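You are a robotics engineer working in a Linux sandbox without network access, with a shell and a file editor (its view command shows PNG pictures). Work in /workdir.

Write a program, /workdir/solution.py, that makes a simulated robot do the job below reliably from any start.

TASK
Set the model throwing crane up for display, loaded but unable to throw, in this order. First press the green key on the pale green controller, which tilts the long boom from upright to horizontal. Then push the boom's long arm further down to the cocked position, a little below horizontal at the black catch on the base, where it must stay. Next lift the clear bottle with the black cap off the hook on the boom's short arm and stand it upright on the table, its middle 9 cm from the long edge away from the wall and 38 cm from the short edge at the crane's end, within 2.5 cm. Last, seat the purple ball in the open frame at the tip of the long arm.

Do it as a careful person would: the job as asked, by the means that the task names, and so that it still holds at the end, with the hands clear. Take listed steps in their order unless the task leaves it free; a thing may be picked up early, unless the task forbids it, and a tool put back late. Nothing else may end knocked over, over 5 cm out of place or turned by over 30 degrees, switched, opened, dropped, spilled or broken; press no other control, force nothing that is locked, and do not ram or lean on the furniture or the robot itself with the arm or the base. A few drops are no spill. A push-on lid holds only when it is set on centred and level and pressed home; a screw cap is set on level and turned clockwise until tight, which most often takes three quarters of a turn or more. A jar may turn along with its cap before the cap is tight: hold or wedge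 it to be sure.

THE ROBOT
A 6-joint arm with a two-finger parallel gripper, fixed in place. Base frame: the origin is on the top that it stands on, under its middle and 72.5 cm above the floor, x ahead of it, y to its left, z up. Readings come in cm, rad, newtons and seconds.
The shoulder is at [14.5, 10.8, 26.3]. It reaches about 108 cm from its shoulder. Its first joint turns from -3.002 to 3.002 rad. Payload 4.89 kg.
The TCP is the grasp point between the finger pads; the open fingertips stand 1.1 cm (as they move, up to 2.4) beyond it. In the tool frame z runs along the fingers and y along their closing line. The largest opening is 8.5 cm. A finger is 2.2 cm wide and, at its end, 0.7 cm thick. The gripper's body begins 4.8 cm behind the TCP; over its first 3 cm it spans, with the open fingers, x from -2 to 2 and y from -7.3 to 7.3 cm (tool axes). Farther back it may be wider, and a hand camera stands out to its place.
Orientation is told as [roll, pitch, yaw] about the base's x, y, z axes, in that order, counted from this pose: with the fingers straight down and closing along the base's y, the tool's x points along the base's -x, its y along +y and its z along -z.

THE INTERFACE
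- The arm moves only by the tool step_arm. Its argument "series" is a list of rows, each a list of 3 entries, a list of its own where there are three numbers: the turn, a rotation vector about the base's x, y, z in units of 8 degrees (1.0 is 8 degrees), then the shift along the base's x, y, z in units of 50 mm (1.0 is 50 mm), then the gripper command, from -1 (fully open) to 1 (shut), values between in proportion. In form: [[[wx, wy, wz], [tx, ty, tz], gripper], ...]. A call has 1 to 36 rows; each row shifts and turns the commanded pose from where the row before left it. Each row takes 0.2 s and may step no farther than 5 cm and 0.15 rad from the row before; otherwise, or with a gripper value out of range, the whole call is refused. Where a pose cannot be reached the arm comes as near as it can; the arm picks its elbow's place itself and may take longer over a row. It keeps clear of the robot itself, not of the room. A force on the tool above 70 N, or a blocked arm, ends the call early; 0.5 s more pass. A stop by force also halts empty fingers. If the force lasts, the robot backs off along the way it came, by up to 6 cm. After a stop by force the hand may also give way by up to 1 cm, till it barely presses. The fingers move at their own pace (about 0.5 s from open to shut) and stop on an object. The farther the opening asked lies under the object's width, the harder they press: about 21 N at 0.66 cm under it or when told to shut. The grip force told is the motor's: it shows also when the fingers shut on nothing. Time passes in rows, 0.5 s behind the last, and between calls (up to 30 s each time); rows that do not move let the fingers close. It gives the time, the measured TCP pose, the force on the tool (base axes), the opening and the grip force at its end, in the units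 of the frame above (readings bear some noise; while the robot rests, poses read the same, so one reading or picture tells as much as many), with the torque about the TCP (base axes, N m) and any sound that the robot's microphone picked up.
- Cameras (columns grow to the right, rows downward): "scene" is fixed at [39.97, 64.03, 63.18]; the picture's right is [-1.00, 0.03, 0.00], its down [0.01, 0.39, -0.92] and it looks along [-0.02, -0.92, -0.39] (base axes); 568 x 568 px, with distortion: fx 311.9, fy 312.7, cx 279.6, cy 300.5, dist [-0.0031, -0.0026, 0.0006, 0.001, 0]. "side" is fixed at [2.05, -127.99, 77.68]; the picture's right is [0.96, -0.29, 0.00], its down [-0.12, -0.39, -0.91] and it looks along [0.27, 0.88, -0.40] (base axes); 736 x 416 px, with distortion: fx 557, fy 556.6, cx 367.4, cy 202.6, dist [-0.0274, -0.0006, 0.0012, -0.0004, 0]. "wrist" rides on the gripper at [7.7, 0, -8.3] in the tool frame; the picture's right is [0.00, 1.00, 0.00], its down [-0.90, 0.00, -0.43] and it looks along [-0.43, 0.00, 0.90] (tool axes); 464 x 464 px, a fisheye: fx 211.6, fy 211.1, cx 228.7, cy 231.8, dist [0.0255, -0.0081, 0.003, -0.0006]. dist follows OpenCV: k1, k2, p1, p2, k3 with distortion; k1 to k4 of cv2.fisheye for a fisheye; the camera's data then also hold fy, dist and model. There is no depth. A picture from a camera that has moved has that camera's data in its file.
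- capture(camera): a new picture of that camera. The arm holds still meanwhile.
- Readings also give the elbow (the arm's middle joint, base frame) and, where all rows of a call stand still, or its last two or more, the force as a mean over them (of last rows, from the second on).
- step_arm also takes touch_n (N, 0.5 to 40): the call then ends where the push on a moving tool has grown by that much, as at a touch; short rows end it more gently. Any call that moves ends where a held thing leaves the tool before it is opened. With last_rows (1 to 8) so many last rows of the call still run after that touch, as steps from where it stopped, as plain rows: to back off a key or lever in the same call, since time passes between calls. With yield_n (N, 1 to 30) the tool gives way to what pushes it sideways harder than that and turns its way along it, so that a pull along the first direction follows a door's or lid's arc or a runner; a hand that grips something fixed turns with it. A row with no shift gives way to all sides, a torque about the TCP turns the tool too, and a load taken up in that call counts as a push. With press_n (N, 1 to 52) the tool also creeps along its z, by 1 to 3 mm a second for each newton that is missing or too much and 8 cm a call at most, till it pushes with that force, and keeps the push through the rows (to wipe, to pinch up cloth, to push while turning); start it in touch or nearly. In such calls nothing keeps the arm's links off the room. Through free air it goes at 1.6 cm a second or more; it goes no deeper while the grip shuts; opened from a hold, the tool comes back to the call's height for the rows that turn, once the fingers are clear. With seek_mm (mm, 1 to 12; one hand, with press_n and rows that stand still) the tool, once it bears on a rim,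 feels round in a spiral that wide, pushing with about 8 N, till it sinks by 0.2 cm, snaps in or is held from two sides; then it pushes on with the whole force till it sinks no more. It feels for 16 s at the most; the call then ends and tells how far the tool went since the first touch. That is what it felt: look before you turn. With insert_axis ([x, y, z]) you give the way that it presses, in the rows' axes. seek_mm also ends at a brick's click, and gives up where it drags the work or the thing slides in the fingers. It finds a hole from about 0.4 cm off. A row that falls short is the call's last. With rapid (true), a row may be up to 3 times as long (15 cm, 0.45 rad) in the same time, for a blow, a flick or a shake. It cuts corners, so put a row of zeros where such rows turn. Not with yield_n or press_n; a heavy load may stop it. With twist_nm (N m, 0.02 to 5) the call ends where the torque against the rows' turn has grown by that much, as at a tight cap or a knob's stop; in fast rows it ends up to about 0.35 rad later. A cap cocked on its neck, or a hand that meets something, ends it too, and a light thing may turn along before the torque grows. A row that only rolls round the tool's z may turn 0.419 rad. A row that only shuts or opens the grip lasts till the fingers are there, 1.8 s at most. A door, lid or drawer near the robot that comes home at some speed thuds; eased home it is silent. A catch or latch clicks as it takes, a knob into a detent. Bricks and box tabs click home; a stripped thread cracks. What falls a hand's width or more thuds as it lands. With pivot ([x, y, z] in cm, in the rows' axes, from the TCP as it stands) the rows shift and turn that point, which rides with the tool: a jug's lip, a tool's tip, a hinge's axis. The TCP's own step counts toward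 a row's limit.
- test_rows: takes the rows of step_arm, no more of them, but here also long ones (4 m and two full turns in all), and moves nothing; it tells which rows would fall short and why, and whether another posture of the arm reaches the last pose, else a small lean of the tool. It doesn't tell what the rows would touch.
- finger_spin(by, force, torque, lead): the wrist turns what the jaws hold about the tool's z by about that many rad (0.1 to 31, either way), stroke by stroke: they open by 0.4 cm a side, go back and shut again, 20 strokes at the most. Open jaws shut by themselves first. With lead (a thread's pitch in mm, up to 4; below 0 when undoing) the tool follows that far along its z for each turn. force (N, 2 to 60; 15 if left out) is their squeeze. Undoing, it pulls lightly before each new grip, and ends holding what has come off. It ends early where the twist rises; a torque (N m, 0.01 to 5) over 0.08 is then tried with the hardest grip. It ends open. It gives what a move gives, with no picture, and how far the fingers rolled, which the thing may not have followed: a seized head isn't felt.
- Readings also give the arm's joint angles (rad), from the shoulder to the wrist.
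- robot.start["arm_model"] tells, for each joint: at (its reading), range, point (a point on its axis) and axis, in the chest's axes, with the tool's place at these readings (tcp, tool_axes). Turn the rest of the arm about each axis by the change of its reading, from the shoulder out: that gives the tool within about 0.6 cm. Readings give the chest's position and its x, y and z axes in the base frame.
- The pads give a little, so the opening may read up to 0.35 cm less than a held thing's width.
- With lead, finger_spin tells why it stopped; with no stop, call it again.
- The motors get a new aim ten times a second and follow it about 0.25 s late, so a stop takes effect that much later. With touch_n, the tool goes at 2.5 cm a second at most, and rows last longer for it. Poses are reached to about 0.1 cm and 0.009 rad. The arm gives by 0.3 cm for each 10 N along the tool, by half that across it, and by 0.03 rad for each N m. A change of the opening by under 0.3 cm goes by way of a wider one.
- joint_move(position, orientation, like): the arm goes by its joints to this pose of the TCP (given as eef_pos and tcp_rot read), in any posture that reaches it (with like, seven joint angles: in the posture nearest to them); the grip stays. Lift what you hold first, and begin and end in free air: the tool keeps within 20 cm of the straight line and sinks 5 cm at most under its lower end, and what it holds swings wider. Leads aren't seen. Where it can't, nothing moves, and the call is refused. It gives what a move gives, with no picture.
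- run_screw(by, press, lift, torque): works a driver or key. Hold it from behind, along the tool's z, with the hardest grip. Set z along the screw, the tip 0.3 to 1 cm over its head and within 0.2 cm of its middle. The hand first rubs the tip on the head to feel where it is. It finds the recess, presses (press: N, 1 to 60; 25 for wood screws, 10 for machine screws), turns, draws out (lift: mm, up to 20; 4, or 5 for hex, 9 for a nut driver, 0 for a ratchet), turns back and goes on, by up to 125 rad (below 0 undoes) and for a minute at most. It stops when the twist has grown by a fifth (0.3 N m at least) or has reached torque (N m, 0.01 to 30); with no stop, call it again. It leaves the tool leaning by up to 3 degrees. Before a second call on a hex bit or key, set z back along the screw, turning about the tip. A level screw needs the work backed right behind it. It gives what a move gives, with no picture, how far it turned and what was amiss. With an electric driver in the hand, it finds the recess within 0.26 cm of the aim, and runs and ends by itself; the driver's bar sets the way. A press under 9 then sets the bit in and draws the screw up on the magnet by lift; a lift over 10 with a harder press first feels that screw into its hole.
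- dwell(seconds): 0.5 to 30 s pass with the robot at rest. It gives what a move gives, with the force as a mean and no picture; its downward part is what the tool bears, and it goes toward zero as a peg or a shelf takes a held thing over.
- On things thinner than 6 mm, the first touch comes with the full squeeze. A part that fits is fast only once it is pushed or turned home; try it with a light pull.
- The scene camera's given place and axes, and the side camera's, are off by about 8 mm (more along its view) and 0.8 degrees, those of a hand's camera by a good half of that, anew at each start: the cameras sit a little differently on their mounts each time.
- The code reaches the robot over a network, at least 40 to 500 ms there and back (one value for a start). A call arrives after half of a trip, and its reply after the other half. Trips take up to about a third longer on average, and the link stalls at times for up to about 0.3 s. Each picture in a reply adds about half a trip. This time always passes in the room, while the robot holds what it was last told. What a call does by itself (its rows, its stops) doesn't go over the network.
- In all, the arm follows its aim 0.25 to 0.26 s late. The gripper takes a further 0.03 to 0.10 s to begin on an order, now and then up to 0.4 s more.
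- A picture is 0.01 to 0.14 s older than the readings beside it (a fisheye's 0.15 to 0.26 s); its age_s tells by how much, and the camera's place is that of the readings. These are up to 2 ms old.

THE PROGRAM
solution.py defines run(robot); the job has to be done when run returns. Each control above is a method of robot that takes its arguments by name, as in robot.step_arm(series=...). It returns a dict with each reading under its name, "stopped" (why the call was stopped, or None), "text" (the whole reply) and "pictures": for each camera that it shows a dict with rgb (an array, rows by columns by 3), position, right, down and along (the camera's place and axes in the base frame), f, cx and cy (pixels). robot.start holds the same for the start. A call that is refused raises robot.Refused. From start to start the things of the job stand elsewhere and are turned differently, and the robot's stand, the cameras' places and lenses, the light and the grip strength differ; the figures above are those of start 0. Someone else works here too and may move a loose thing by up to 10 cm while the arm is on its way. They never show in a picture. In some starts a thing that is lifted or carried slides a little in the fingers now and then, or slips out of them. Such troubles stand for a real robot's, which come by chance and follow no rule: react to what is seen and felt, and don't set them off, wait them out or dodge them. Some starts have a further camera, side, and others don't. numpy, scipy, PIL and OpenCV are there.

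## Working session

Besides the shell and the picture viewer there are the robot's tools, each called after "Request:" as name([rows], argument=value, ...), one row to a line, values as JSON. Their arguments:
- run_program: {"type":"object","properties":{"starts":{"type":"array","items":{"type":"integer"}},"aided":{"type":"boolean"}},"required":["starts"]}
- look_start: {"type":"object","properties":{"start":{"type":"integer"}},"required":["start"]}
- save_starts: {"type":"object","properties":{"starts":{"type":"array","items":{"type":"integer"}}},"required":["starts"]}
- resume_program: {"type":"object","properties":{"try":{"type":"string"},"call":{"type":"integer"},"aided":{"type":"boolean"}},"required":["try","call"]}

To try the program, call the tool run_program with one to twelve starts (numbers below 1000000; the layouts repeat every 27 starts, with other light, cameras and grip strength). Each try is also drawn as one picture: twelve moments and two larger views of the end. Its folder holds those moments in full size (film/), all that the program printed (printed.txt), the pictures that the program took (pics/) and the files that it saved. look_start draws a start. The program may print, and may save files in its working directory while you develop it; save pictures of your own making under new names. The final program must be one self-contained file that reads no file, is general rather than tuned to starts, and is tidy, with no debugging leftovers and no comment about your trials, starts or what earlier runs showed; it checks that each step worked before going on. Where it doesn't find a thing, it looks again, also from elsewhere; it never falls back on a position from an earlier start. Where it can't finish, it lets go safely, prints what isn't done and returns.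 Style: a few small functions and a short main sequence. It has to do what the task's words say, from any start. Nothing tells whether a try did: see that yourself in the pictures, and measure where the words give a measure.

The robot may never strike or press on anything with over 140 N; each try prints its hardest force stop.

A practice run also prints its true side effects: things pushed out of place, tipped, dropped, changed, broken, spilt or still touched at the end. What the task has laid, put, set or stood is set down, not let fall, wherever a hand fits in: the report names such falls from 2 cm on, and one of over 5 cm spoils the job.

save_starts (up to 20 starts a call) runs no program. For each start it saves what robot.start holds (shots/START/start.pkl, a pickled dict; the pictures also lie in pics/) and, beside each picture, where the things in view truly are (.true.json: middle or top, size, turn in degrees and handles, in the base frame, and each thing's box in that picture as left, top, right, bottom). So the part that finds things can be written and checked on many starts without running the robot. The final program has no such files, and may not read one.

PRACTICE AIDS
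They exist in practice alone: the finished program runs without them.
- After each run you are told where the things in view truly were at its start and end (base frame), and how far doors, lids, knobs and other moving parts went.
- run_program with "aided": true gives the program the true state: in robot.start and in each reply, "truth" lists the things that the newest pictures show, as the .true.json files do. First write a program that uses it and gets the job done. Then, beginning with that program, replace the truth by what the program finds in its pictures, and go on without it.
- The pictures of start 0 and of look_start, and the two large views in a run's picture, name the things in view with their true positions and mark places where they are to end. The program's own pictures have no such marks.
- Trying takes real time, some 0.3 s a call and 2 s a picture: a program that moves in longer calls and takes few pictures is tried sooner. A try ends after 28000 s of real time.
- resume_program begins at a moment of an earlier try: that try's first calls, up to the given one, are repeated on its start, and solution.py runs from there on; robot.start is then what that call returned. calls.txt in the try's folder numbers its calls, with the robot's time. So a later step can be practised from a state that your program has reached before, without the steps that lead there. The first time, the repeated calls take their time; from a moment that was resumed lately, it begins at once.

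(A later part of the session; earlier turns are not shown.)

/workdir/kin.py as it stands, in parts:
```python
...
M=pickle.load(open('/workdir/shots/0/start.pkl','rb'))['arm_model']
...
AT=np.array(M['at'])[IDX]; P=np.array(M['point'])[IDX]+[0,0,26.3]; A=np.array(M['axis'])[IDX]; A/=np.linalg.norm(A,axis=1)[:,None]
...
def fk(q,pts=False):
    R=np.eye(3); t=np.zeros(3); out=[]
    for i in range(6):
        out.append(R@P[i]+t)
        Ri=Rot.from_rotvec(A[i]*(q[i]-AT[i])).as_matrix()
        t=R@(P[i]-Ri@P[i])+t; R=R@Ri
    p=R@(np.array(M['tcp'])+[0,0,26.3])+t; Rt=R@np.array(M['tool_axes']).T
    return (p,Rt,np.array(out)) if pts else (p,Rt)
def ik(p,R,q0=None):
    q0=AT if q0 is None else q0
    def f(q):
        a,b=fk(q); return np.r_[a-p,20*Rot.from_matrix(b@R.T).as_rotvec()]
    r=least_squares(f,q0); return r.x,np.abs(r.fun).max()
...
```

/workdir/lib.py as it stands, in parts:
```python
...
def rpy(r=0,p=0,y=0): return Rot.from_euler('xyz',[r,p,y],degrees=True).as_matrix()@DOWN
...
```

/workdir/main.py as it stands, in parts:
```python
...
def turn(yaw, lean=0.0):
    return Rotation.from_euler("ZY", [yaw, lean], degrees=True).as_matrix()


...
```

Request:
run_program(starts=[0,11,6])

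```text
start 0: the program ran to its end; ended at 165 s after 72 calls; force stops 0; side effects: none; picture: runs/012_start0/film.png
truly, at the start (base frame, cm): level key middle [31.7, -12.3, 4.5], slid to -0.0 (shut 0.0, open 0.2); long boom middle [51.3, -28.9, 25.2], turned to -0.0 degrees (shut 0.0, open 54.0); drinking bottle middle [75.2, -28.9, -8.6], turned 90.0 degrees; grey table middle [16.2, 53.8, -36.2], turned 90.0 degrees; plastic ball middle [53.3, -12.8, 2.6], turned 174.0 degrees; boom ball frame top [22.8, -29.0, 50.4], turned -180.0 degrees; winch string middle [32.5, -29.0, 22.1]; angle sensor cable middle [46.3, -19.3, 8.6]
truly, at the end (base frame, cm): level key middle [31.7, -12.3, 4.5], slid to -0.0 (shut 0.0, open 0.2); long boom middle [49.2, -28.9, 14.8], turned to 59.0 degrees (shut 0.0, open 54.0); drinking bottle middle [46.5, 1.2, 12.9], turned 90.0 degrees; grey table middle [16.2, 53.8, -36.2], turned 90.0 degrees; plastic ball middle [11.9, -29.0, 5.2], turned 143.0 degrees; boom ball frame top [12.8, -29.0, 3.4], turned -180.0 degrees; plastic ball middle [-1.6, -28.9, 12.2], turned -9.0 degrees; plastic ball middle [-0.5, -29.2, 7.1], turned 85.0 degrees; ball gate middle [2.1, -29.0, 5.6], turned to 0.0 degrees (shut 0.0, open 95.0); ball cart middle [-2.0, -29.6, 10.9], turned 94.0 degrees; boom catch middle [27.1, -26.5, 6.2], turned to -0.0 degrees (shut 0.0, open 20.0); cart front wheel middle [5.5, -34.5, 1.1], turned to -0.0 degrees (shut 0.0, open 360.0); cart front wheel middle [4.8, -23.8, 1.1], turned to -0.1 degrees (shut 0.0, open 360.0); cart lamp key middle [-7.6, -30.0, 7.1], slid to -0.0 (shut 0.0, open 0.2); winch string middle [32.0, -28.8, 4.4]; cart wheel middle [-5.0, -36.6, 2.8], turned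 to -0.0 degrees (shut 0.0, open 360.0)
truly, parts that move: level key slides from 0 (shut) to 2 (open) mm: -0 at the start, -0 to 1.4 on the way, -0 at the end; long boom turns from 0 (shut) to 54 (open) degrees: -0 at the start, -0 to 59 on the way, 59 at the end; winch motor pinion turns from 0 (shut) to 360 (open) degrees: 0 at the start, 0 to 1059.5 on the way, 1059.5 at the end; boom catch turns from 0 (shut) to 20 (open) degrees: -0 at the start, -0 to -0 on the way, -0 at the end; winch crank turns from 0 (shut) to 360 (open) degrees: 0 at the start, 0 to 706.3 on the way, 706.3 at the end; throw key slides from 0 (shut) to 2 (open) mm: -0 at the start, -0 to -0 on the way, -0 at the end; arm key slides from 0 (shut) to 2 (open) mm: -0 at the start, -0 to -0 on the way, -0 at the end; up key slides from 0 (shut) to 2 (open) mm: -0 at the start, -0 to -0 on the way, -0 at the end
 -0.0] F [0.4, -0.6, -2.8] w 7.25  
47 step_arm 27 3 t 113.0 [48.31, 1.22, 20.87] [0.0, -9.0, -0.0] F [0.3, -0.4, -2.8] w 7.25 STOP stopped in row 14: the force on the tool changed by as much as was asked; the commanded pose now lies on the r 
48 step_arm 3  t 114.4 [48.22, 1.25, 20.88] [0.0, -9.0, -0.0] F [0.0, 0.3, 0.0] w 8.56  
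49 step_arm 8  t 116.6 [48.24, 1.19, 29.85] [0.0, -9.0, -0.0] F [0.6, 0.1, -0.3] w 8.56  
50 step_arm 6  t 119.1 [38.0, 1.24, 33.39] [0.0, -0.0, -0.0] F [0.0, -0.2, 0.3] w 8.56  
51 capture
  best_shift -> ([-0.02, -0.06, 0.0], 0.45670506)  (0.1s)
  find_cap -> [47.25, 1.07, 19.55]  (0.1s)
52 step_arm 16  t 123.0 [49.75, -13.86, 35.13] [-0.0, -15.0, -90.0] F [0.4, 0.7, -0.2] w 8.56  
53 capture
  find_rise -> -17.75  (0.1s)
54 step_arm 20  t 127.8 [12.17, -28.75, 15.28] [-0.0, -0.0, 180.0] F [0.1, 0.0, -0.5] w 8.56  
55 capture
  best_shift -> ([-0.13, -0.22, -0.04], 0.7565073)  (0.0s)
  find_frame -> [12.81, -28.96, 3.33]  (0.0s)
56 step_arm 33  t 135.1 [53.57, -8.85, 38.22] [-0.0, 0.0, -0.0] F [-0.3, 0.6, 0.6] w 8.56  
57 capture
  find_ball -> [53.36, -12.92, 2.6]  (0.0s)
58 step_arm 28  t 141.6 [57.4, -10.9, 14.42] [-0.0, -20.0, -150.0] F [-0.1, -0.1, 1.1] w 8.56  
59 capture
  find_ball -> [53.34, -12.85, 2.6]  (0.0s)
60 step_arm 3  t 142.9 [55.17, -11.89, 9.03] [-0.0, -20.0, -150.0] F [0.4, 0.0, -0.7] w 8.56  
61 step_arm 13 5 t 146.1 [53.56, -12.83, 3.59] [-0.0, -20.0, -150.0] F [-0.5, 0.7, -0.3] w 8.56  
62 step_arm 3  t 147.7 [53.58, -12.83, 3.64] [0.0, -20.0, -150.0] F [-0.3, -0.6, 0.1] w 5.19  
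63 step_arm 9  t 150.1 [57.16, -10.78, 14.74] [-0.0, -20.0, -150.0] F [-0.3, -0.4, 0.3] w 5.19  
64 step_arm 25  t 155.6 [11.74, -28.72, 9.13] [-0.0, -0.0, 180.0] F [0.2, 0.1, 0.0] w 5.19  
65 capture
  find_ball -> [11.9, -28.73, 8.06]  (0.0s)
66 step_arm 6 3 t 157.5 [11.84, -28.91, 6.94] [-0.0, -0.0, 180.0] F [0.6, 0.0, -0.1] w 5.19  
67 step_arm 15 2.5 t 160.1 [11.8, -28.95, 6.28] [-0.0, -0.0, 180.0] F [0.5, -0.3, 0.3] w 5.19 STOP stopped in row 10: the force on the tool changed by as much as was asked; the commanded pose now lies on the r 
68 capture
  find_ball -> [11.99, -28.96, 5.26]  (0.0s)
69 step_arm 3  t 161.6 [11.8, -28.95, 6.28] [-0.0, -0.0, 180.0] F [0.0, 0.3, -1.1] w 8.52  
70 step_arm 8  t 163.7 [11.86, -28.83, 15.28] [-0.0, -0.0, 180.0] F [-0.1, 0.4, 0.6] w 8.52  
71 capture
  find_ball -> [11.99, -29.01, 5.17]  (0.0s)
72 step_arm 5  t 165.4 [11.9, -28.89, 27.28] [0.0, -0.0, 180.0] F [-0.2, -0.7, -0.2] w 8.52

start 11: the program ran to its end; ended at 183 s after 77 calls; force stops 0; side effects: none; picture: runs/012_start11/film.png
truly, at the start (base frame, cm): long boom middle [56.3, -28.9, 25.2], turned to -0.0 degrees (shut 0.0, open 54.0); drinking bottle middle [80.2, -28.9, -8.6], turned 90.0 degrees; grey table middle [21.3, 53.8, -36.2], turned 90.0 degrees; plastic ball middle [53.0, -9.5, 2.6], turned -85.0 degrees; boom ball frame top [27.8, -29.0, 50.4], turned -180.0 degrees; winch string middle [37.5, -28.9, 22.1]; angle sensor cable middle [51.4, -19.3, 8.6]
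truly, at the end (base frame, cm): long boom middle [54.2, -28.9, 14.8], turned to 59.0 degrees (shut 0.0, open 54.0); drinking bottle middle [51.4, 1.3, 12.9], turned 90.0 degrees; grey table middle [21.3, 53.8, -36.2], turned 90.0 degrees; plastic ball middle [12.6, 10.9, 2.6], turned -120.0 degrees; boom ball frame top [17.8, -29.0, 3.4], turned -180.0 degrees; bottle cap middle [52.2, 1.3, 19.5], turned 90.0 degrees; printer front flap middle [27.0, 48.4, 21.0], turned to -0.0 degrees (shut 0.0, open 88.0); printer paper drawer middle [16.7, 45.9, 5.1], slid to 0.0 (shut 0.0, open 31.0)
truly, parts that move: long boom turns from 0 (shut) to 54 (open) degrees: -0 at the start, -0 to 59 on the way, 59 at the end; winch motor pinion turns from 0 (shut) to 360 (open) degrees: 0 at the start, 0 to 1059.5 on the way, 1059.5 at the end; boom catch turns from 0 (shut) to 20 (open) degrees: -0 at the start, -0 to -0 on the way, -0 at the end; winch crank turns from 0 (shut) to 360 (open) degrees: 0 at the start, 0 to 706.3 on the way, 706.3 at the end; level key slides from 0 (shut) to 2 (open) mm: -0 at the start, -0 to 1.6 on the way, -0 at the end; throw key slides from 0 (shut) to 2 (open) mm: -0 at the start, -0 to -0 on the way, -0 at the end; arm key slides from 0 (shut) to 2 (open) mm: -0 at the start, -0 to -0 on the way, -0 at the end; up key slides from 0 (shut) to 2 (open) mm: -0 at the start, -0 to -0 on the way, -0 at the end
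.29, 19.55]  (0.1s)
52 step_arm 16  t 122.2 [54.59, -14.0, 34.99] [0.0, -15.0, -89.0] F [-0.5, -0.4, 0.1] w 8.55  
53 capture
  find_rise -> -18.00  (0.1s)
54 step_arm 20  t 127.1 [16.56, -28.84, 15.51] [0.0, -0.0, -180.0] F [-1.0, -0.6, -0.4] w 8.55  
55 capture
  best_shift -> ([-0.21, 0.02, -0.07], 0.64914215)  (0.0s)
  find_frame -> [17.65, -28.94, 3.3]  (0.0s)
56 step_arm 32  t 134.3 [58.5, -8.97, 38.03] [0.0, -0.0, 0.0] F [0.7, 0.1, 0.6] w 8.55  
57 capture
  find_ball -> [52.95, -9.53, 2.6]  (0.0s)
58 step_arm 14  t 138.1 [51.3, -11.15, 15.21] [0.0, -10.0, 45.0] F [0.7, 0.4, 0.2] w 8.55  
59 capture
  find_ball -> [52.98, -9.53, 2.6]  (0.0s)
60 step_arm 3  t 139.6 [52.15, -10.43, 9.45] [0.0, -10.0, 45.0] F [0.8, 0.7, -0.8] w 8.55  
61 step_arm 14 5 t 143.0 [52.94, -9.64, 3.4] [0.0, -10.0, 45.0] F [0.6, -0.3, 0.1] w 8.55  
62 step_arm 3  t 144.4 [52.94, -9.65, 3.45] [0.0, -10.0, 45.0] F [-0.8, -0.2, 0.5] w 5.15  
63 step_arm 10  t 147.0 [51.34, -11.0, 15.19] [0.0, -10.0, 45.0] F [0.2, -0.1, -0.7] w 5.15  
64 step_arm 36  t 155.0 [16.96, -28.99, 9.3] [0.0, -0.0, 180.0] F [0.1, 0.2, 0.3] w 5.15  
65 capture
  find_ball -> [16.92, -28.93, 9.05]  (0.0s)
66 step_arm 36  t 160.3 [30.45, -6.18, 32.92] [0.0, -1.0, -133.0] F [-0.8, 0.3, -0.2] w 5.15 STOP stopped in row 23: the arm was blocked (forearm on something outside); the commanded pose is now the measured  
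67 step_arm 3  t 161.7 [30.43, -6.23, 32.9] [0.0, -1.0, -134.0] F [-0.2, 0.4, -0.1] w 8.5  ['heard: thud']
68 step_arm 8  t 163.9 [30.46, -6.09, 42.03] [0.0, -1.0, -133.0] F [0.9, 0.8, 0.2] w 8.5  
69 step_arm 21  t 168.7 [58.6, -9.08, 38.05] [0.0, 0.0, 0.0] F [0.4, 0.5, -0.2] w 8.5  
70 capture
  find_ball -> None  (0.0s)
71 step_arm 9  t 171.3 [58.38, 12.94, 37.91] [0.0, 0.0, 0.0] F [0.5, -0.1, -0.4] w 8.5  
72 capture
  find_ball -> None  (0.0s)
73 step_arm 16  t 175.4 [40.5, -14.85, 38.21] [0.0, -0.0, -90.0] F [-0.2, 0.7, -0.3] w 8.5  
74 capture
  find_ball -> None  (0.0s)
75 step_arm 16  t 179.4 [52.41, 31.02, 42.06] [-0.0, 0.0, -0.0] F [0.1, 0.5, -0.1] w 8.5  
76 capture
  find_ball -> [12.75, 11.04, 2.6]  (0.0s)
77 step_arm 19  t 182.8 [36.15, 22.44, 37.66] [0.0, 0.0, -40.0] F [-1.0, 0.2, 0.4] w 8.5 STOP stopped in row 8: the arm was blocked (upper arm on something outside); the commanded pose is now the measured 
Stopped: the arm did not get through (stopped in row 8: the arm was blocked (upper arm on something outside); the commanded pose is now the measured one). Not done: seat the ball.

start 6: the program ran to its end; ended at 393 s after 135 calls; force stops 0; side effects: none; picture: runs/012_start6/film.png
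truly, at the start (base frame, cm): level key middle [31.9, -12.3, 4.5], slid to -0.0 (shut 0.0, open 0.2); long boom middle [51.5, -28.9, 25.2], turned to -0.0 degrees (shut 0.0, open 54.0); drinking bottle middle [75.3, -29.0, -8.6], turned 90.0 degrees; grey table middle [16.4, 53.8, -36.2], turned 90.0 degrees; plastic ball middle [48.0, 11.0, 2.6], turned 145.0 degrees; boom ball frame top [22.9, -29.0, 50.4], turned -180.0 degrees; winch string middle [32.6, -29.0, 22.1]
truly, at the end (base frame, cm): level key middle [31.9, -12.3, 4.5], slid to -0.0 (shut 0.0, open 0.2); long boom middle [49.3, -29.0, 14.8], turned to 59.0 degrees (shut 0.0, open 54.0); drinking bottle middle [46.5, 1.0, 12.9], turned 90.0 degrees; grey table middle [16.4, 53.8, -36.2], turned 90.0 degrees; plastic ball middle [37.8, 15.2, 2.6], turned 105.0 degrees; boom ball frame top [12.9, -29.0, 3.4], turned -180.0 degrees; bottle cap middle [47.3, 1.0, 19.5], turned 90.0 degrees; throw key middle [30.4, -7.2, 4.5], slid to -0.0 (shut 0.0, open 0.2); arm key middle [31.1, -9.7, 4.5], slid to -0.0 (shut 0.0, open 0.2); crane controller middle [30.3, -11.2, 2.2], turned 106.0 degrees; catch motor cable middle [20.6, -9.2, 0.6]; angle sensor cable middle [46.5, -19.3, 8.6]; printer front flap middle [23.0, 47.5, 21.0], turned to -0.0 degrees (shut 0.0, open 88.0); winch motor cable middle [41.4, -20.0, 2.0]; printer paper drawer middle [12.9, 44.5, 5.1], slid to 0.0 (shut 0.0, open 31.0); winch motor pinion middle [38.7, -25.1, 5.0], turned to 1059.5 degrees (shut 0.0, open 360.0)
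truly, parts that move: level key slides from 0 (shut) to 2 (open) mm: -0 at the start, -0 to 1.6 on the way, -0 at the end; long boom turns from 0 (shut) to 54 (open) degrees: -0 at the start, -0 to 59 on the way, 59 at the end; throw key slides from 0 (shut) to 2 (open) mm: -0 at the start, -0 to -0 on the way, -0 at the end; winch motor pinion turns from 0 (shut) to 360 (open) degrees: 0 at the start, 0 to 1059.5 on the way, 1059.5 at the end; boom catch turns from 0 (shut) to 20 (open) degrees: -0 at the start, -0 to -0 on the way, -0 at the end; winch crank turns from 0 (shut) to 360 (open) degrees: 0 at the start, 0 to 706.3 on the way, 706.3 at the end; arm key slides from 0 (shut) to 2 (open) mm: -0 at the start, -0 to -0 on the way, -0 at the end; up key slides from 0 (shut) to 2 (open) mm: -0 at the start, -0 to -0 on the way, -0 at the end
.49  
113 capture
  find_ball -> [37.78, 15.4, 2.6]  (0.0s)
114 step_arm 3  t 327.4 [37.91, 15.44, 9.51] [1.0, -0.0, -90.0] F [-0.6, 0.0, 0.8] w 8.49  
115 step_arm 14 5 t 331.1 [37.79, 15.4, 3.43] [1.0, 0.0, -90.0] F [-0.4, -1.1, -0.4] w 8.49  
116 step_arm 3  t 333.1 [37.8, 15.4, 3.47] [1.0, 0.0, -90.0] F [0.1, 0.2, 0.5] w 5.18  
117 step_arm 10  t 336.1 [37.82, 15.37, 15.52] [1.0, 0.0, -90.0] F [-0.5, -0.1, -0.2] w 5.18  
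118 step_arm 36  t 339.7 [33.13, 7.33, 32.91] [1.0, 0.0, -107.0] F [0.2, 0.0, 0.5] w 5.18 STOP stopped in row 14: the arm was blocked; the commanded pose is now the measured one 
119 step_arm 16  t 343.9 [37.71, 15.15, 7.57] [1.0, -0.0, -90.0] F [0.0, -0.2, 0.1] w 5.18  
120 step_arm 34 2.5 t 349.3 [37.75, 15.15, 3.46] [1.0, -0.0, -90.0] F [-0.3, -0.8, 0.0] w 5.18 STOP stopped in row 23: the force on the tool changed by as much as was asked; the commanded pose now lies on the r 
121 step_arm 3  t 351.1 [37.75, 15.15, 3.45] [1.0, -0.0, -90.0] F [0.1, 0.5, -0.6] w 8.47  
122 step_arm 8  t 353.6 [37.67, 15.23, 12.44] [1.0, -0.0, -90.0] F [-1.0, 0.3, 0.1] w 8.47  
123 step_arm 21  t 358.9 [53.57, -8.87, 38.1] [1.0, 0.0, -0.0] F [0.3, -0.7, 0.0] w 8.47  
124 capture
  find_ball -> [37.79, 15.24, 2.6]  (0.0s)
125 step_arm 19  t 364.6 [37.72, 15.16, 15.45] [1.0, 0.0, -90.0] F [-0.3, 0.3, -0.6] w 8.47  
126 capture
  find_ball -> [37.78, 15.14, 2.6]  (0.0s)
127 step_arm 3  t 366.8 [37.99, 15.15, 9.41] [1.0, 0.0, -90.0] F [0.4, -0.9, -0.7] w 8.47  
128 step_arm 13 5 t 370.3 [37.75, 15.09, 3.36] [1.0, 0.0, -90.0] F [0.4, -0.5, 0.3] w 8.47  
129 step_arm 3  t 372.3 [37.77, 15.09, 3.4] [1.0, 0.0, -90.0] F [0.6, 0.1, 0.2] w 5.15  
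130 step_arm 10  t 375.2 [37.61, 15.03, 15.44] [1.0, 0.0, -90.0] F [-0.4, 0.0, -0.8] w 5.15  
131 step_arm 36  t 378.9 [33.06, 7.09, 33.03] [1.0, 0.0, -106.0] F [-0.8, -0.1, -0.7] w 5.15 STOP stopped in row 14: the arm was blocked; the commanded pose is now the measured one 
132 step_arm 16  t 383.1 [37.68, 15.15, 7.65] [1.0, 0.0, -90.0] F [-0.4, -0.1, -0.1] w 5.15  
133 step_arm 34 2.5 t 388.7 [37.79, 15.17, 3.41] [1.0, 0.0, -90.0] F [0.0, 0.9, 0.9] w 5.15 STOP stopped in row 23: the force on the tool changed by as much as was asked; the commanded pose now lies on the r 
134 step_arm 3  t 390.4 [37.79, 15.17, 3.41] [1.0, 0.0, -90.0] F [-0.4, 1.3, -1.0] w 8.49  
135 step_arm 8  t 393.0 [37.72, 15.15, 12.38] [1.0, 0.0, -90.0] F [-0.2, 0.2, 0.8] w 8.49  
Stopped: the ball did not stay in the frame. Not done: seat the ball.
```

```bash
cd /workdir && grep -v best_shift runs/012_start6/printed.txt | cut -c1-230 | sed -n '70,112p'; ls runs/012_start11/film runs/012_start6/film; cat kin.py
```

```text
51 capture
  find_cap -> [47.23, 1.05, 19.55]  (0.1s)
52 step_arm 16  t 143.2 [49.59, -13.7, 35.25] [-0.0, -15.0, -90.0] F [0.1, -0.5, -0.5] w 8.5  
53 capture
  find_rise -> -17.75  (0.1s)
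54 step_arm 20  t 148.9 [11.87, -28.81, 15.47] [-0.0, -0.0, 180.0] F [0.4, -0.1, -0.6] w 8.5  
55 capture
  find_frame -> [12.75, -28.99, 3.29]  (0.0s)
56 step_arm 33  t 157.2 [53.78, -8.78, 37.85] [-0.0, -0.0, -0.0] F [0.1, 0.3, 0.4] w 8.5  
57 capture
  find_ball -> None  (0.0s)
58 step_arm 9  t 160.7 [53.68, 13.21, 38.13] [0.0, 0.0, -0.0] F [0.7, 0.4, -0.4] w 8.5  
59 capture
  find_ball -> [48.05, 10.98, 2.6]  (0.0s)
60 step_arm 14  t 165.4 [44.92, 14.05, 14.84] [0.0, -20.0, -45.0] F [-0.8, -0.4, 0.0] w 8.5  
61 capture
  find_ball -> [48.02, 11.05, 2.6]  (0.0s)
62 step_arm 3  t 167.6 [46.36, 12.75, 8.85] [0.0, -20.0, -45.0] F [0.3, 0.7, -0.4] w 8.5  
63 step_arm 13 5 t 171.2 [47.96, 11.21, 3.44] [-0.0, -20.0, -45.0] F [0.3, 0.5, 0.1] w 8.5  
64 step_arm 3  t 173.2 [47.96, 11.22, 3.48] [-0.0, -20.0, -45.0] F [-0.8, 0.1, 2.8] w 5.17  
65 step_arm 10  t 176.2 [44.92, 14.17, 14.69] [-0.0, -20.0, -45.0] F [-0.7, 0.5, 0.5] w 5.17  
66 step_arm 36  t 181.1 [29.65, -5.73, 32.77] [0.0, -11.0, -107.0] F [-0.4, -0.6, -0.1] w 5.17 STOP stopped in row 20: the arm was blocked (upper arm on something outside); the commanded pose is now the measure 
67 step_arm 22  t 186.4 [37.53, 15.24, 7.6] [0.0, -0.0, -90.0] F [0.4, 0.4, -0.3] w 5.17  
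68 step_arm 34 2.5 t 191.8 [37.76, 15.18, 3.51] [0.0, -0.0, -90.0] F [-0.1, 0.3, -0.2] w 5.17 STOP stopped in row 22: the force on the tool changed by as much as was asked; the commanded pose now lies on the r 
69 step_arm 3  t 193.5 [37.76, 15.18, 3.5] [0.0, -0.0, -90.0] F [-0.1, -0.3, -0.4] w 8.46  
70 step_arm 8  t 196.1 [37.7, 15.24, 12.53] [0.0, -0.0, -90.0] F [0.6, 0.2, 0.5] w 8.46  
71 step_arm 22  t 201.4 [53.78, -9.01, 37.95] [0.0, 0.0, 0.0] F [0.5, 0.9, -0.1] w 8.46  
72 capture
  find_ball -> [37.84, 15.44, 2.6]  (0.0s)
73 step_arm 19  t 207.1 [37.62, 15.35, 15.39] [0.0, 0.0, -90.0] F [0.0, 1.0, 0.4] w 8.46  
74 capture
  find_ball -> [37.76, 15.32, 2.6]  (0.0s)
75 step_arm 3  t 209.3 [37.59, 15.08, 9.36] [0.0, 0.0, -90.0] F [-0.6, 0.3, -0.4] w 8.46  
76 step_arm 13 5 t 212.9 [37.9, 15.39, 3.44] [0.0, 0.0, -90.0] F [-0.3, 0.5, 0.9] w 8.46  
77 step_arm 3  t 214.8 [37.9, 15.39, 3.43] [0.0, 0.0, -90.0] F [0.0, 0.5, -0.5] w 5.15  
78 step_arm 10  t 217.8 [37.69, 15.39, 15.44] [0.0, 0.0, -90.0] F [0.1, 0.4, -0.2] w 5.15  
79 step_arm 36  t 221.4 [32.86, 7.09, 32.99] [0.0, 0.0, -107.0] F [0.0, 0.0, 0.0] w 5.15 STOP stopped in row 14: the arm was blocked; the commanded pose is now the measured one 
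80 step_arm 16  t 225.5 [37.85, 15.1, 7.57] [0.0, 0.0, -90.0] F [-0.9, 0.3, -0.3] w 5.15  
81 step_arm 34 2.5 t 231.1 [37.76, 15.07, 3.46] [0.0, 0.0, -90.0] F [-0.8, -0.1, -0.5] w 5.15 STOP stopped in row 23: the force on the tool changed by as much as was asked; the commanded pose now lies on the r 
82 step_arm 3  t 232.8 [37.76, 15.07, 3.46] [0.0, 0.0, -90.0] F [0.8, 0.3, -0.2] w 8.46  
83 step_arm 8  t 235.4 [37.77, 15.13, 12.57] [0.0, 0.0, -90.0] F [1.3, -0.1, 0.6] w 8.46  
84 step_arm 22  t 240.8 [53.76, -9.03, 38.27] [0.0, 0.0, -0.0] F [-0.2, 0.6, 0.0] w 8.46  
85 capture
runs/012_start11/film:
00_0s.png
01_12s.png
02_23s.png
03_41s.png
04_54s.png
05_69s.png
06_85s.png
07_102s.png
08_114s.png
09_143s.png
10_164s.png
11_183s.png

runs/012_start6/film:
00_0s.png
01_22s.png
02_51s.png
03_73s.png
04_98s.png
05_120s.png
06_157s.png
07_186s.png
08_226s.png
09_270s.png
10_344s.png
11_393s.png
import pickle,numpy as np
from scipy.spatial.transform import Rotation as Rot
from scipy.optimize import least_squares
from lib import *
M=pickle.load(open('/workdir/shots/0/start.pkl','rb'))['arm_model']
IDX=[0,1,3,4,5,6]
AT=np.array(M['at'])[IDX]; P=np.array(M['point'])[IDX]+[0,0,26.3]; A=np.array(M['axis'])[IDX]; A/=np.linalg.norm(A,axis=1)[:,None]
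RG=np.array(M['range'])[IDX]
def fk(q,pts=False):
    R=np.eye(3); t=np.zeros(3); out=[]
    for i in range(6):
        out.append(R@P[i]+t)
        Ri=Rot.from_rotvec(A[i]*(q[i]-AT[i])).as_matrix()
        t=R@(P[i]-Ri@P[i])+t; R=R@Ri
    p=R@(np.array(M['tcp'])+[0,0,26.3])+t; Rt=R@np.array(M['tool_axes']).T
    return (p,Rt,np.array(out)) if pts else (p,Rt)
def ik(p,R,q0=None):
    q0=AT if q0 is None else q0
    def f(q):
        a,b=fk(q); return np.r_[a-p,20*Rot.from_matrix(b@R.T).as_rotvec()]
    r=least_squares(f,q0); return r.x,np.abs(r.fun).max()
def path(ps,q=None,n=8):
    q=AT if q is None else q
    for p,R in ps:
        p0,R0=fk(q); w=Rot.from_matrix(R@R0.T).as_rotvec(); qs=[]
        for t in np.linspace(0,1,n)[1:]:
            q,e=ik(p0+t*(np.array(p)-p0),Rot.from_rotvec(w*t).as_matrix()@R0,q); qs.append(q)
        _,_,pts=fk(q,True)
        print(np.round(p,1),'q',np.round(q,2),'e %.2f'%e,'margin %.2f'%min((np.array(qs)-RG[:,0]).min(),(RG[:,1]-np.array(qs)).min()),'elb',np.round(pts[2]),'w1',np.round(pts[3]),'w2',np.round(pts[4]),'w3',np.round(pts[5]))
    return q
def aim(head,dip,roll=0):
    h,d=np.radians([head,dip]); z=[np.cos(h)*np.cos(d),np.sin(h)*np.cos(d),-np.sin(d)]
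    R=axes(z,[np.cos(h)*np.sin(d),np.sin(h)*np.sin(d),np.cos(d)])
    return R@Rot.from_euler('z',roll,degrees=True).as_matrix()
if __name__=='__main__':
    print(fk([-0.937,0.089,2.758,2.848,1.569,-0.932]))
    for head in(-30,-45,-60,-75,-90):
      for dip in (0,20,40):
        print(head,dip); path([([70,-10,30],rpy()),([82,-29,16],aim(head,dip)),([47,1,20],aim(head,dip))])
```

View /workdir/runs/012_start11/film.png

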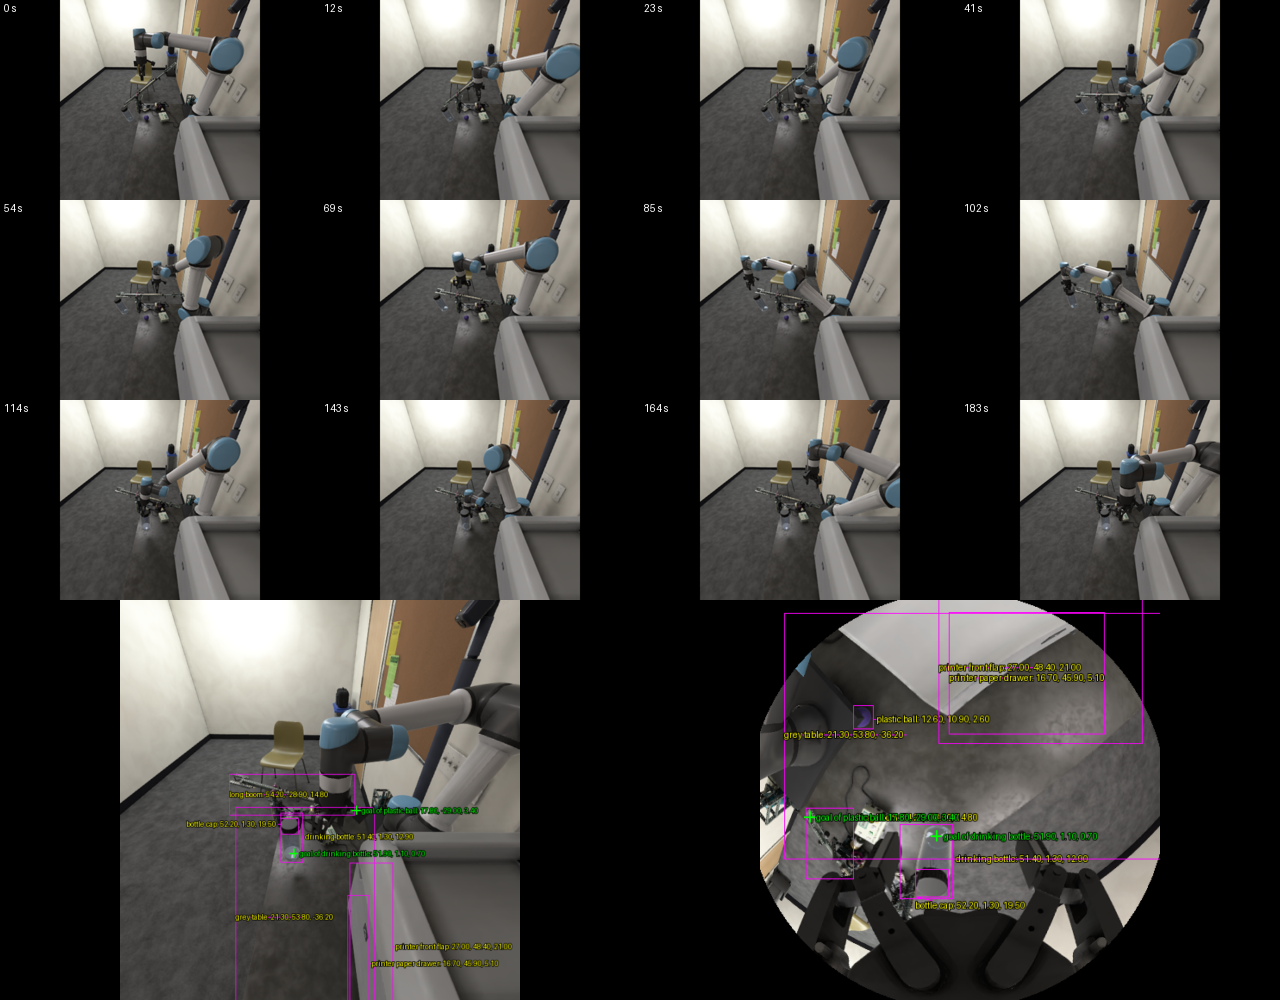

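```bash
cd /workdir && cat > k3.py <<'EOF'
import re,sys,numpy as np
from kin import fk,ik,AT,M,P,A
from main import turn
from lib import rpy
np.set_printoptions(precision=1,suppress=True,linewidth=200)
R0=rpy()
def sol(p,yaw,lean,q=None):
    q,e=ik(np.array(p,float),turn(yaw,lean)@R0,q); return q,e,fk(q,True)[2]
if __name__=='__main__':
    print(P,A,AT,np.array(M['range']))
    for name,p,yaw,lean in(('11 fore',(30.45,-6.18,32.9),-133,-1),('11 upper',(36.15,22.44,37.66),-40,0),('6 upper',(29.65,-5.73,32.77),-107,-11),('6 blocked',(32.86,7.09,32.99),-107,0)):
        q,e,pts=sol(p,yaw,lean); print(name,np.round(q,2).tolist(),'elbow',pts[2],'sh',pts[1])
    for l in open(sys.argv[1]):
        m=re.match(r'(\d+) step_arm.*? t [\d.]+ (\[.*?\]) (\[.*?\])',l)
        if m:
            p=eval(m[2]); r=eval(m[3]); q,e,pts=sol(p,r[2] if r[2]<170 else r[2]-360,r[1]); print(m[1],p,r,'elbow',pts[2],np.round(q,2).tolist())
EOF
python k3.py runs/012_start11/printed.txt | awk 'NR<24 || /elbow \[ *-/'; tail -c 1500 runs/012_start11/calls.txt
```

```text
[[  6.    0.   26.3]
 [ 14.5  10.8  26.3]
 [  6.3   0.7  68.8]
 [ 36.9 -23.5  72.3]
 [ 44.8 -13.5  72.3]
 [ 52.6 -19.7  62.3]] [[ 0.   0.   1. ]
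 [ 0.6  0.8  0. ]
 [ 0.6  0.8  0. ]
 [-0.6 -0.8  0. ]
 [-0.8  0.6  0. ]
 [ 0.   0.  -1. ]] [-0.7 -0.   1.5  1.5  1.6 -0.7] [[-3.   3. ]
 [-1.7  2. ]
 [ 0.   0. ]
 [ 0.   2.9]
 [-1.2  4.8]
 [-3.   3. ]
 [-3.1  3.1]]
11 fore [-0.79, -0.71, 2.32, 1.61, 1.59, 1.53] elbow [-12.9  20.   58.7] sh [15.8  9.7 26.3]
11 upper [0.28, -0.33, 2.02, 1.69, 1.57, 0.97] elbow [-7.5 -3.1 66.5] sh [ 2.2 13.3 26.3]
6 upper [-0.62, -0.72, 2.35, 1.69, 1.75, 1.24] elbow [-16.4  16.8  58.3] sh [14.  11.3 26.3]
6 blocked [-0.25, -0.62, 2.29, 1.67, 1.57, 1.62] elbow [-17.8   6.7  60.9] sh [ 9.4 13.4 26.3]
1 [49.96, -8.1, 58.01] [0.0, 0.0, 0.0] elbow [ 2.7  2.5 68.6] [-0.49, -0.1, 1.31, 1.22, 1.57, -0.49]
3 [45.78, -5.6, 58.0] [0.0, 0.0, 0.0] elbow [-1.3  4.6 67.9] [-0.48, -0.2, 1.4, 1.2, 1.57, -0.48]
4 [44.92, -3.7, 30.68] [0.0, 0.0, 0.0] elbow [-3.1  5.1 67.5] [-0.44, -0.25, 2.15, 1.9, 1.57, -0.44]
6 [41.22, -9.18, 28.62] [0.0, 0.0, -170.0] elbow [-3.9  8.1 66.8] [-0.63, -0.31, 2.24, 1.94, 1.57, 2.33]
8 [34.24, -3.08, 15.67] [0.0, 0.0, -170.0] elbow [-4.9  8.3 66.5] [-0.6, -0.33, 2.65, 2.32, 1.57, 2.37]
50 [43.11, 1.28, 33.55] [0.0, -0.0, 0.0] elbow [-6.6  5.1 66.6] [-0.33, -0.32, 2.12, 1.8, 1.57, -0.33]
66 [30.45, -6.18, 32.92] [0.0, -1.0, -133.0] elbow [-12.9  20.   58.7] [-0.79, -0.71, 2.32, 1.61, 1.59, 1.53]
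67 [30.43, -6.23, 32.9] [0.0, -1.0, -134.0] elbow [-12.9  20.1  58.7] [-0.79, -0.71, 2.32, 1.61, 1.59, 1.55]
68 [30.46, -6.09, 42.03] [0.0, -1.0, -133.0] elbow [-12.6  19.5  59.2] [-0.78, -0.69, 2.08, 1.39, 1.59, 1.54]
73 [40.5, -14.85, 38.21] [0.0, -0.0, -90.0] elbow [-3.5 10.2 66.5] [-0.77, -0.33, 2.01, 1.67, 1.57, 0.8]
77 [36.15, 22.44, 37.66] [0.0, 0.0, -40.0] elbow [-7.5 -3.1 66.5] [0.28, -0.33, 2.02, 1.69, 1.57, 0.97]
1 2.5 s step_arm
2 2.7 s capture
3 4.2 s step_arm
4 6.4 s step_arm
5 6.5 s capture
6 12.1 s step_arm
7 12.2 s capture
8 14.0 s step_arm
9 14.1 s capture
10 17.2 s step_arm
11 17.4 s capture
12 20.7 s step_arm
13 20.8 s capture
14 22.8 s step_arm
15 24.2 s step_arm
16 24.3 s capture
17 26.3 s step_arm
18 27.7 s step_arm
19 27.8 s capture
20 34.3 s step_arm
21 35.7 s step_arm
22 37.5 s step_arm
23 41.1 s dwell
24 46.1 s step_arm
25 46.2 s capture
26 50.2 s step_arm
27 50.3 s capture
28 53.8 s step_arm
29 60.8 s step_arm
30 63.6 s step_arm
31 64.9 s step_arm
32 69.1 s step_arm
33 69.2 s capture
34 73.1 s step_arm
35 73.3 s capture
36 77.1 s step_arm
37 77.2 s capture
38 81.4 s step_arm
39 81.5 s capture
40 85.4 s step_arm
41 86.4 s step_arm
42 93.0 s step_arm
43 94.8 s step_arm
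44 102.2 s step_arm
45 108.1 s step_arm
46 109.3 s step_arm
47 112.7 s step_arm
48 114.1 s step_arm
49 116.3 s step_arm
50 118.1 s step_arm
51 118.2 s capture
52 122.2 s step_arm
53 122.3 s capture
54 127.1 s step_arm
55 127.2 s capture
56 134.3 s step_arm
57 134.4 s capture
58 138.1 s step_arm
59 138.3 s capture
60 139.6 s step_arm
61 143.0 s step_arm
62 144.4 s step_arm
63 147.0 s step_arm
64 155.0 s step_arm
65 155.1 s capture
66 160.3 s step_arm
67 161.7 s step_arm
68 163.9 s step_arm
69 168.7 s step_arm
70 168.8 s capture
71 171.3 s step_arm
72 171.5 s capture
73 175.4 s step_arm
74 175.5 s capture
75 179.4 s step_arm
76 179.5 s capture
77 182.8 s step_arm
```

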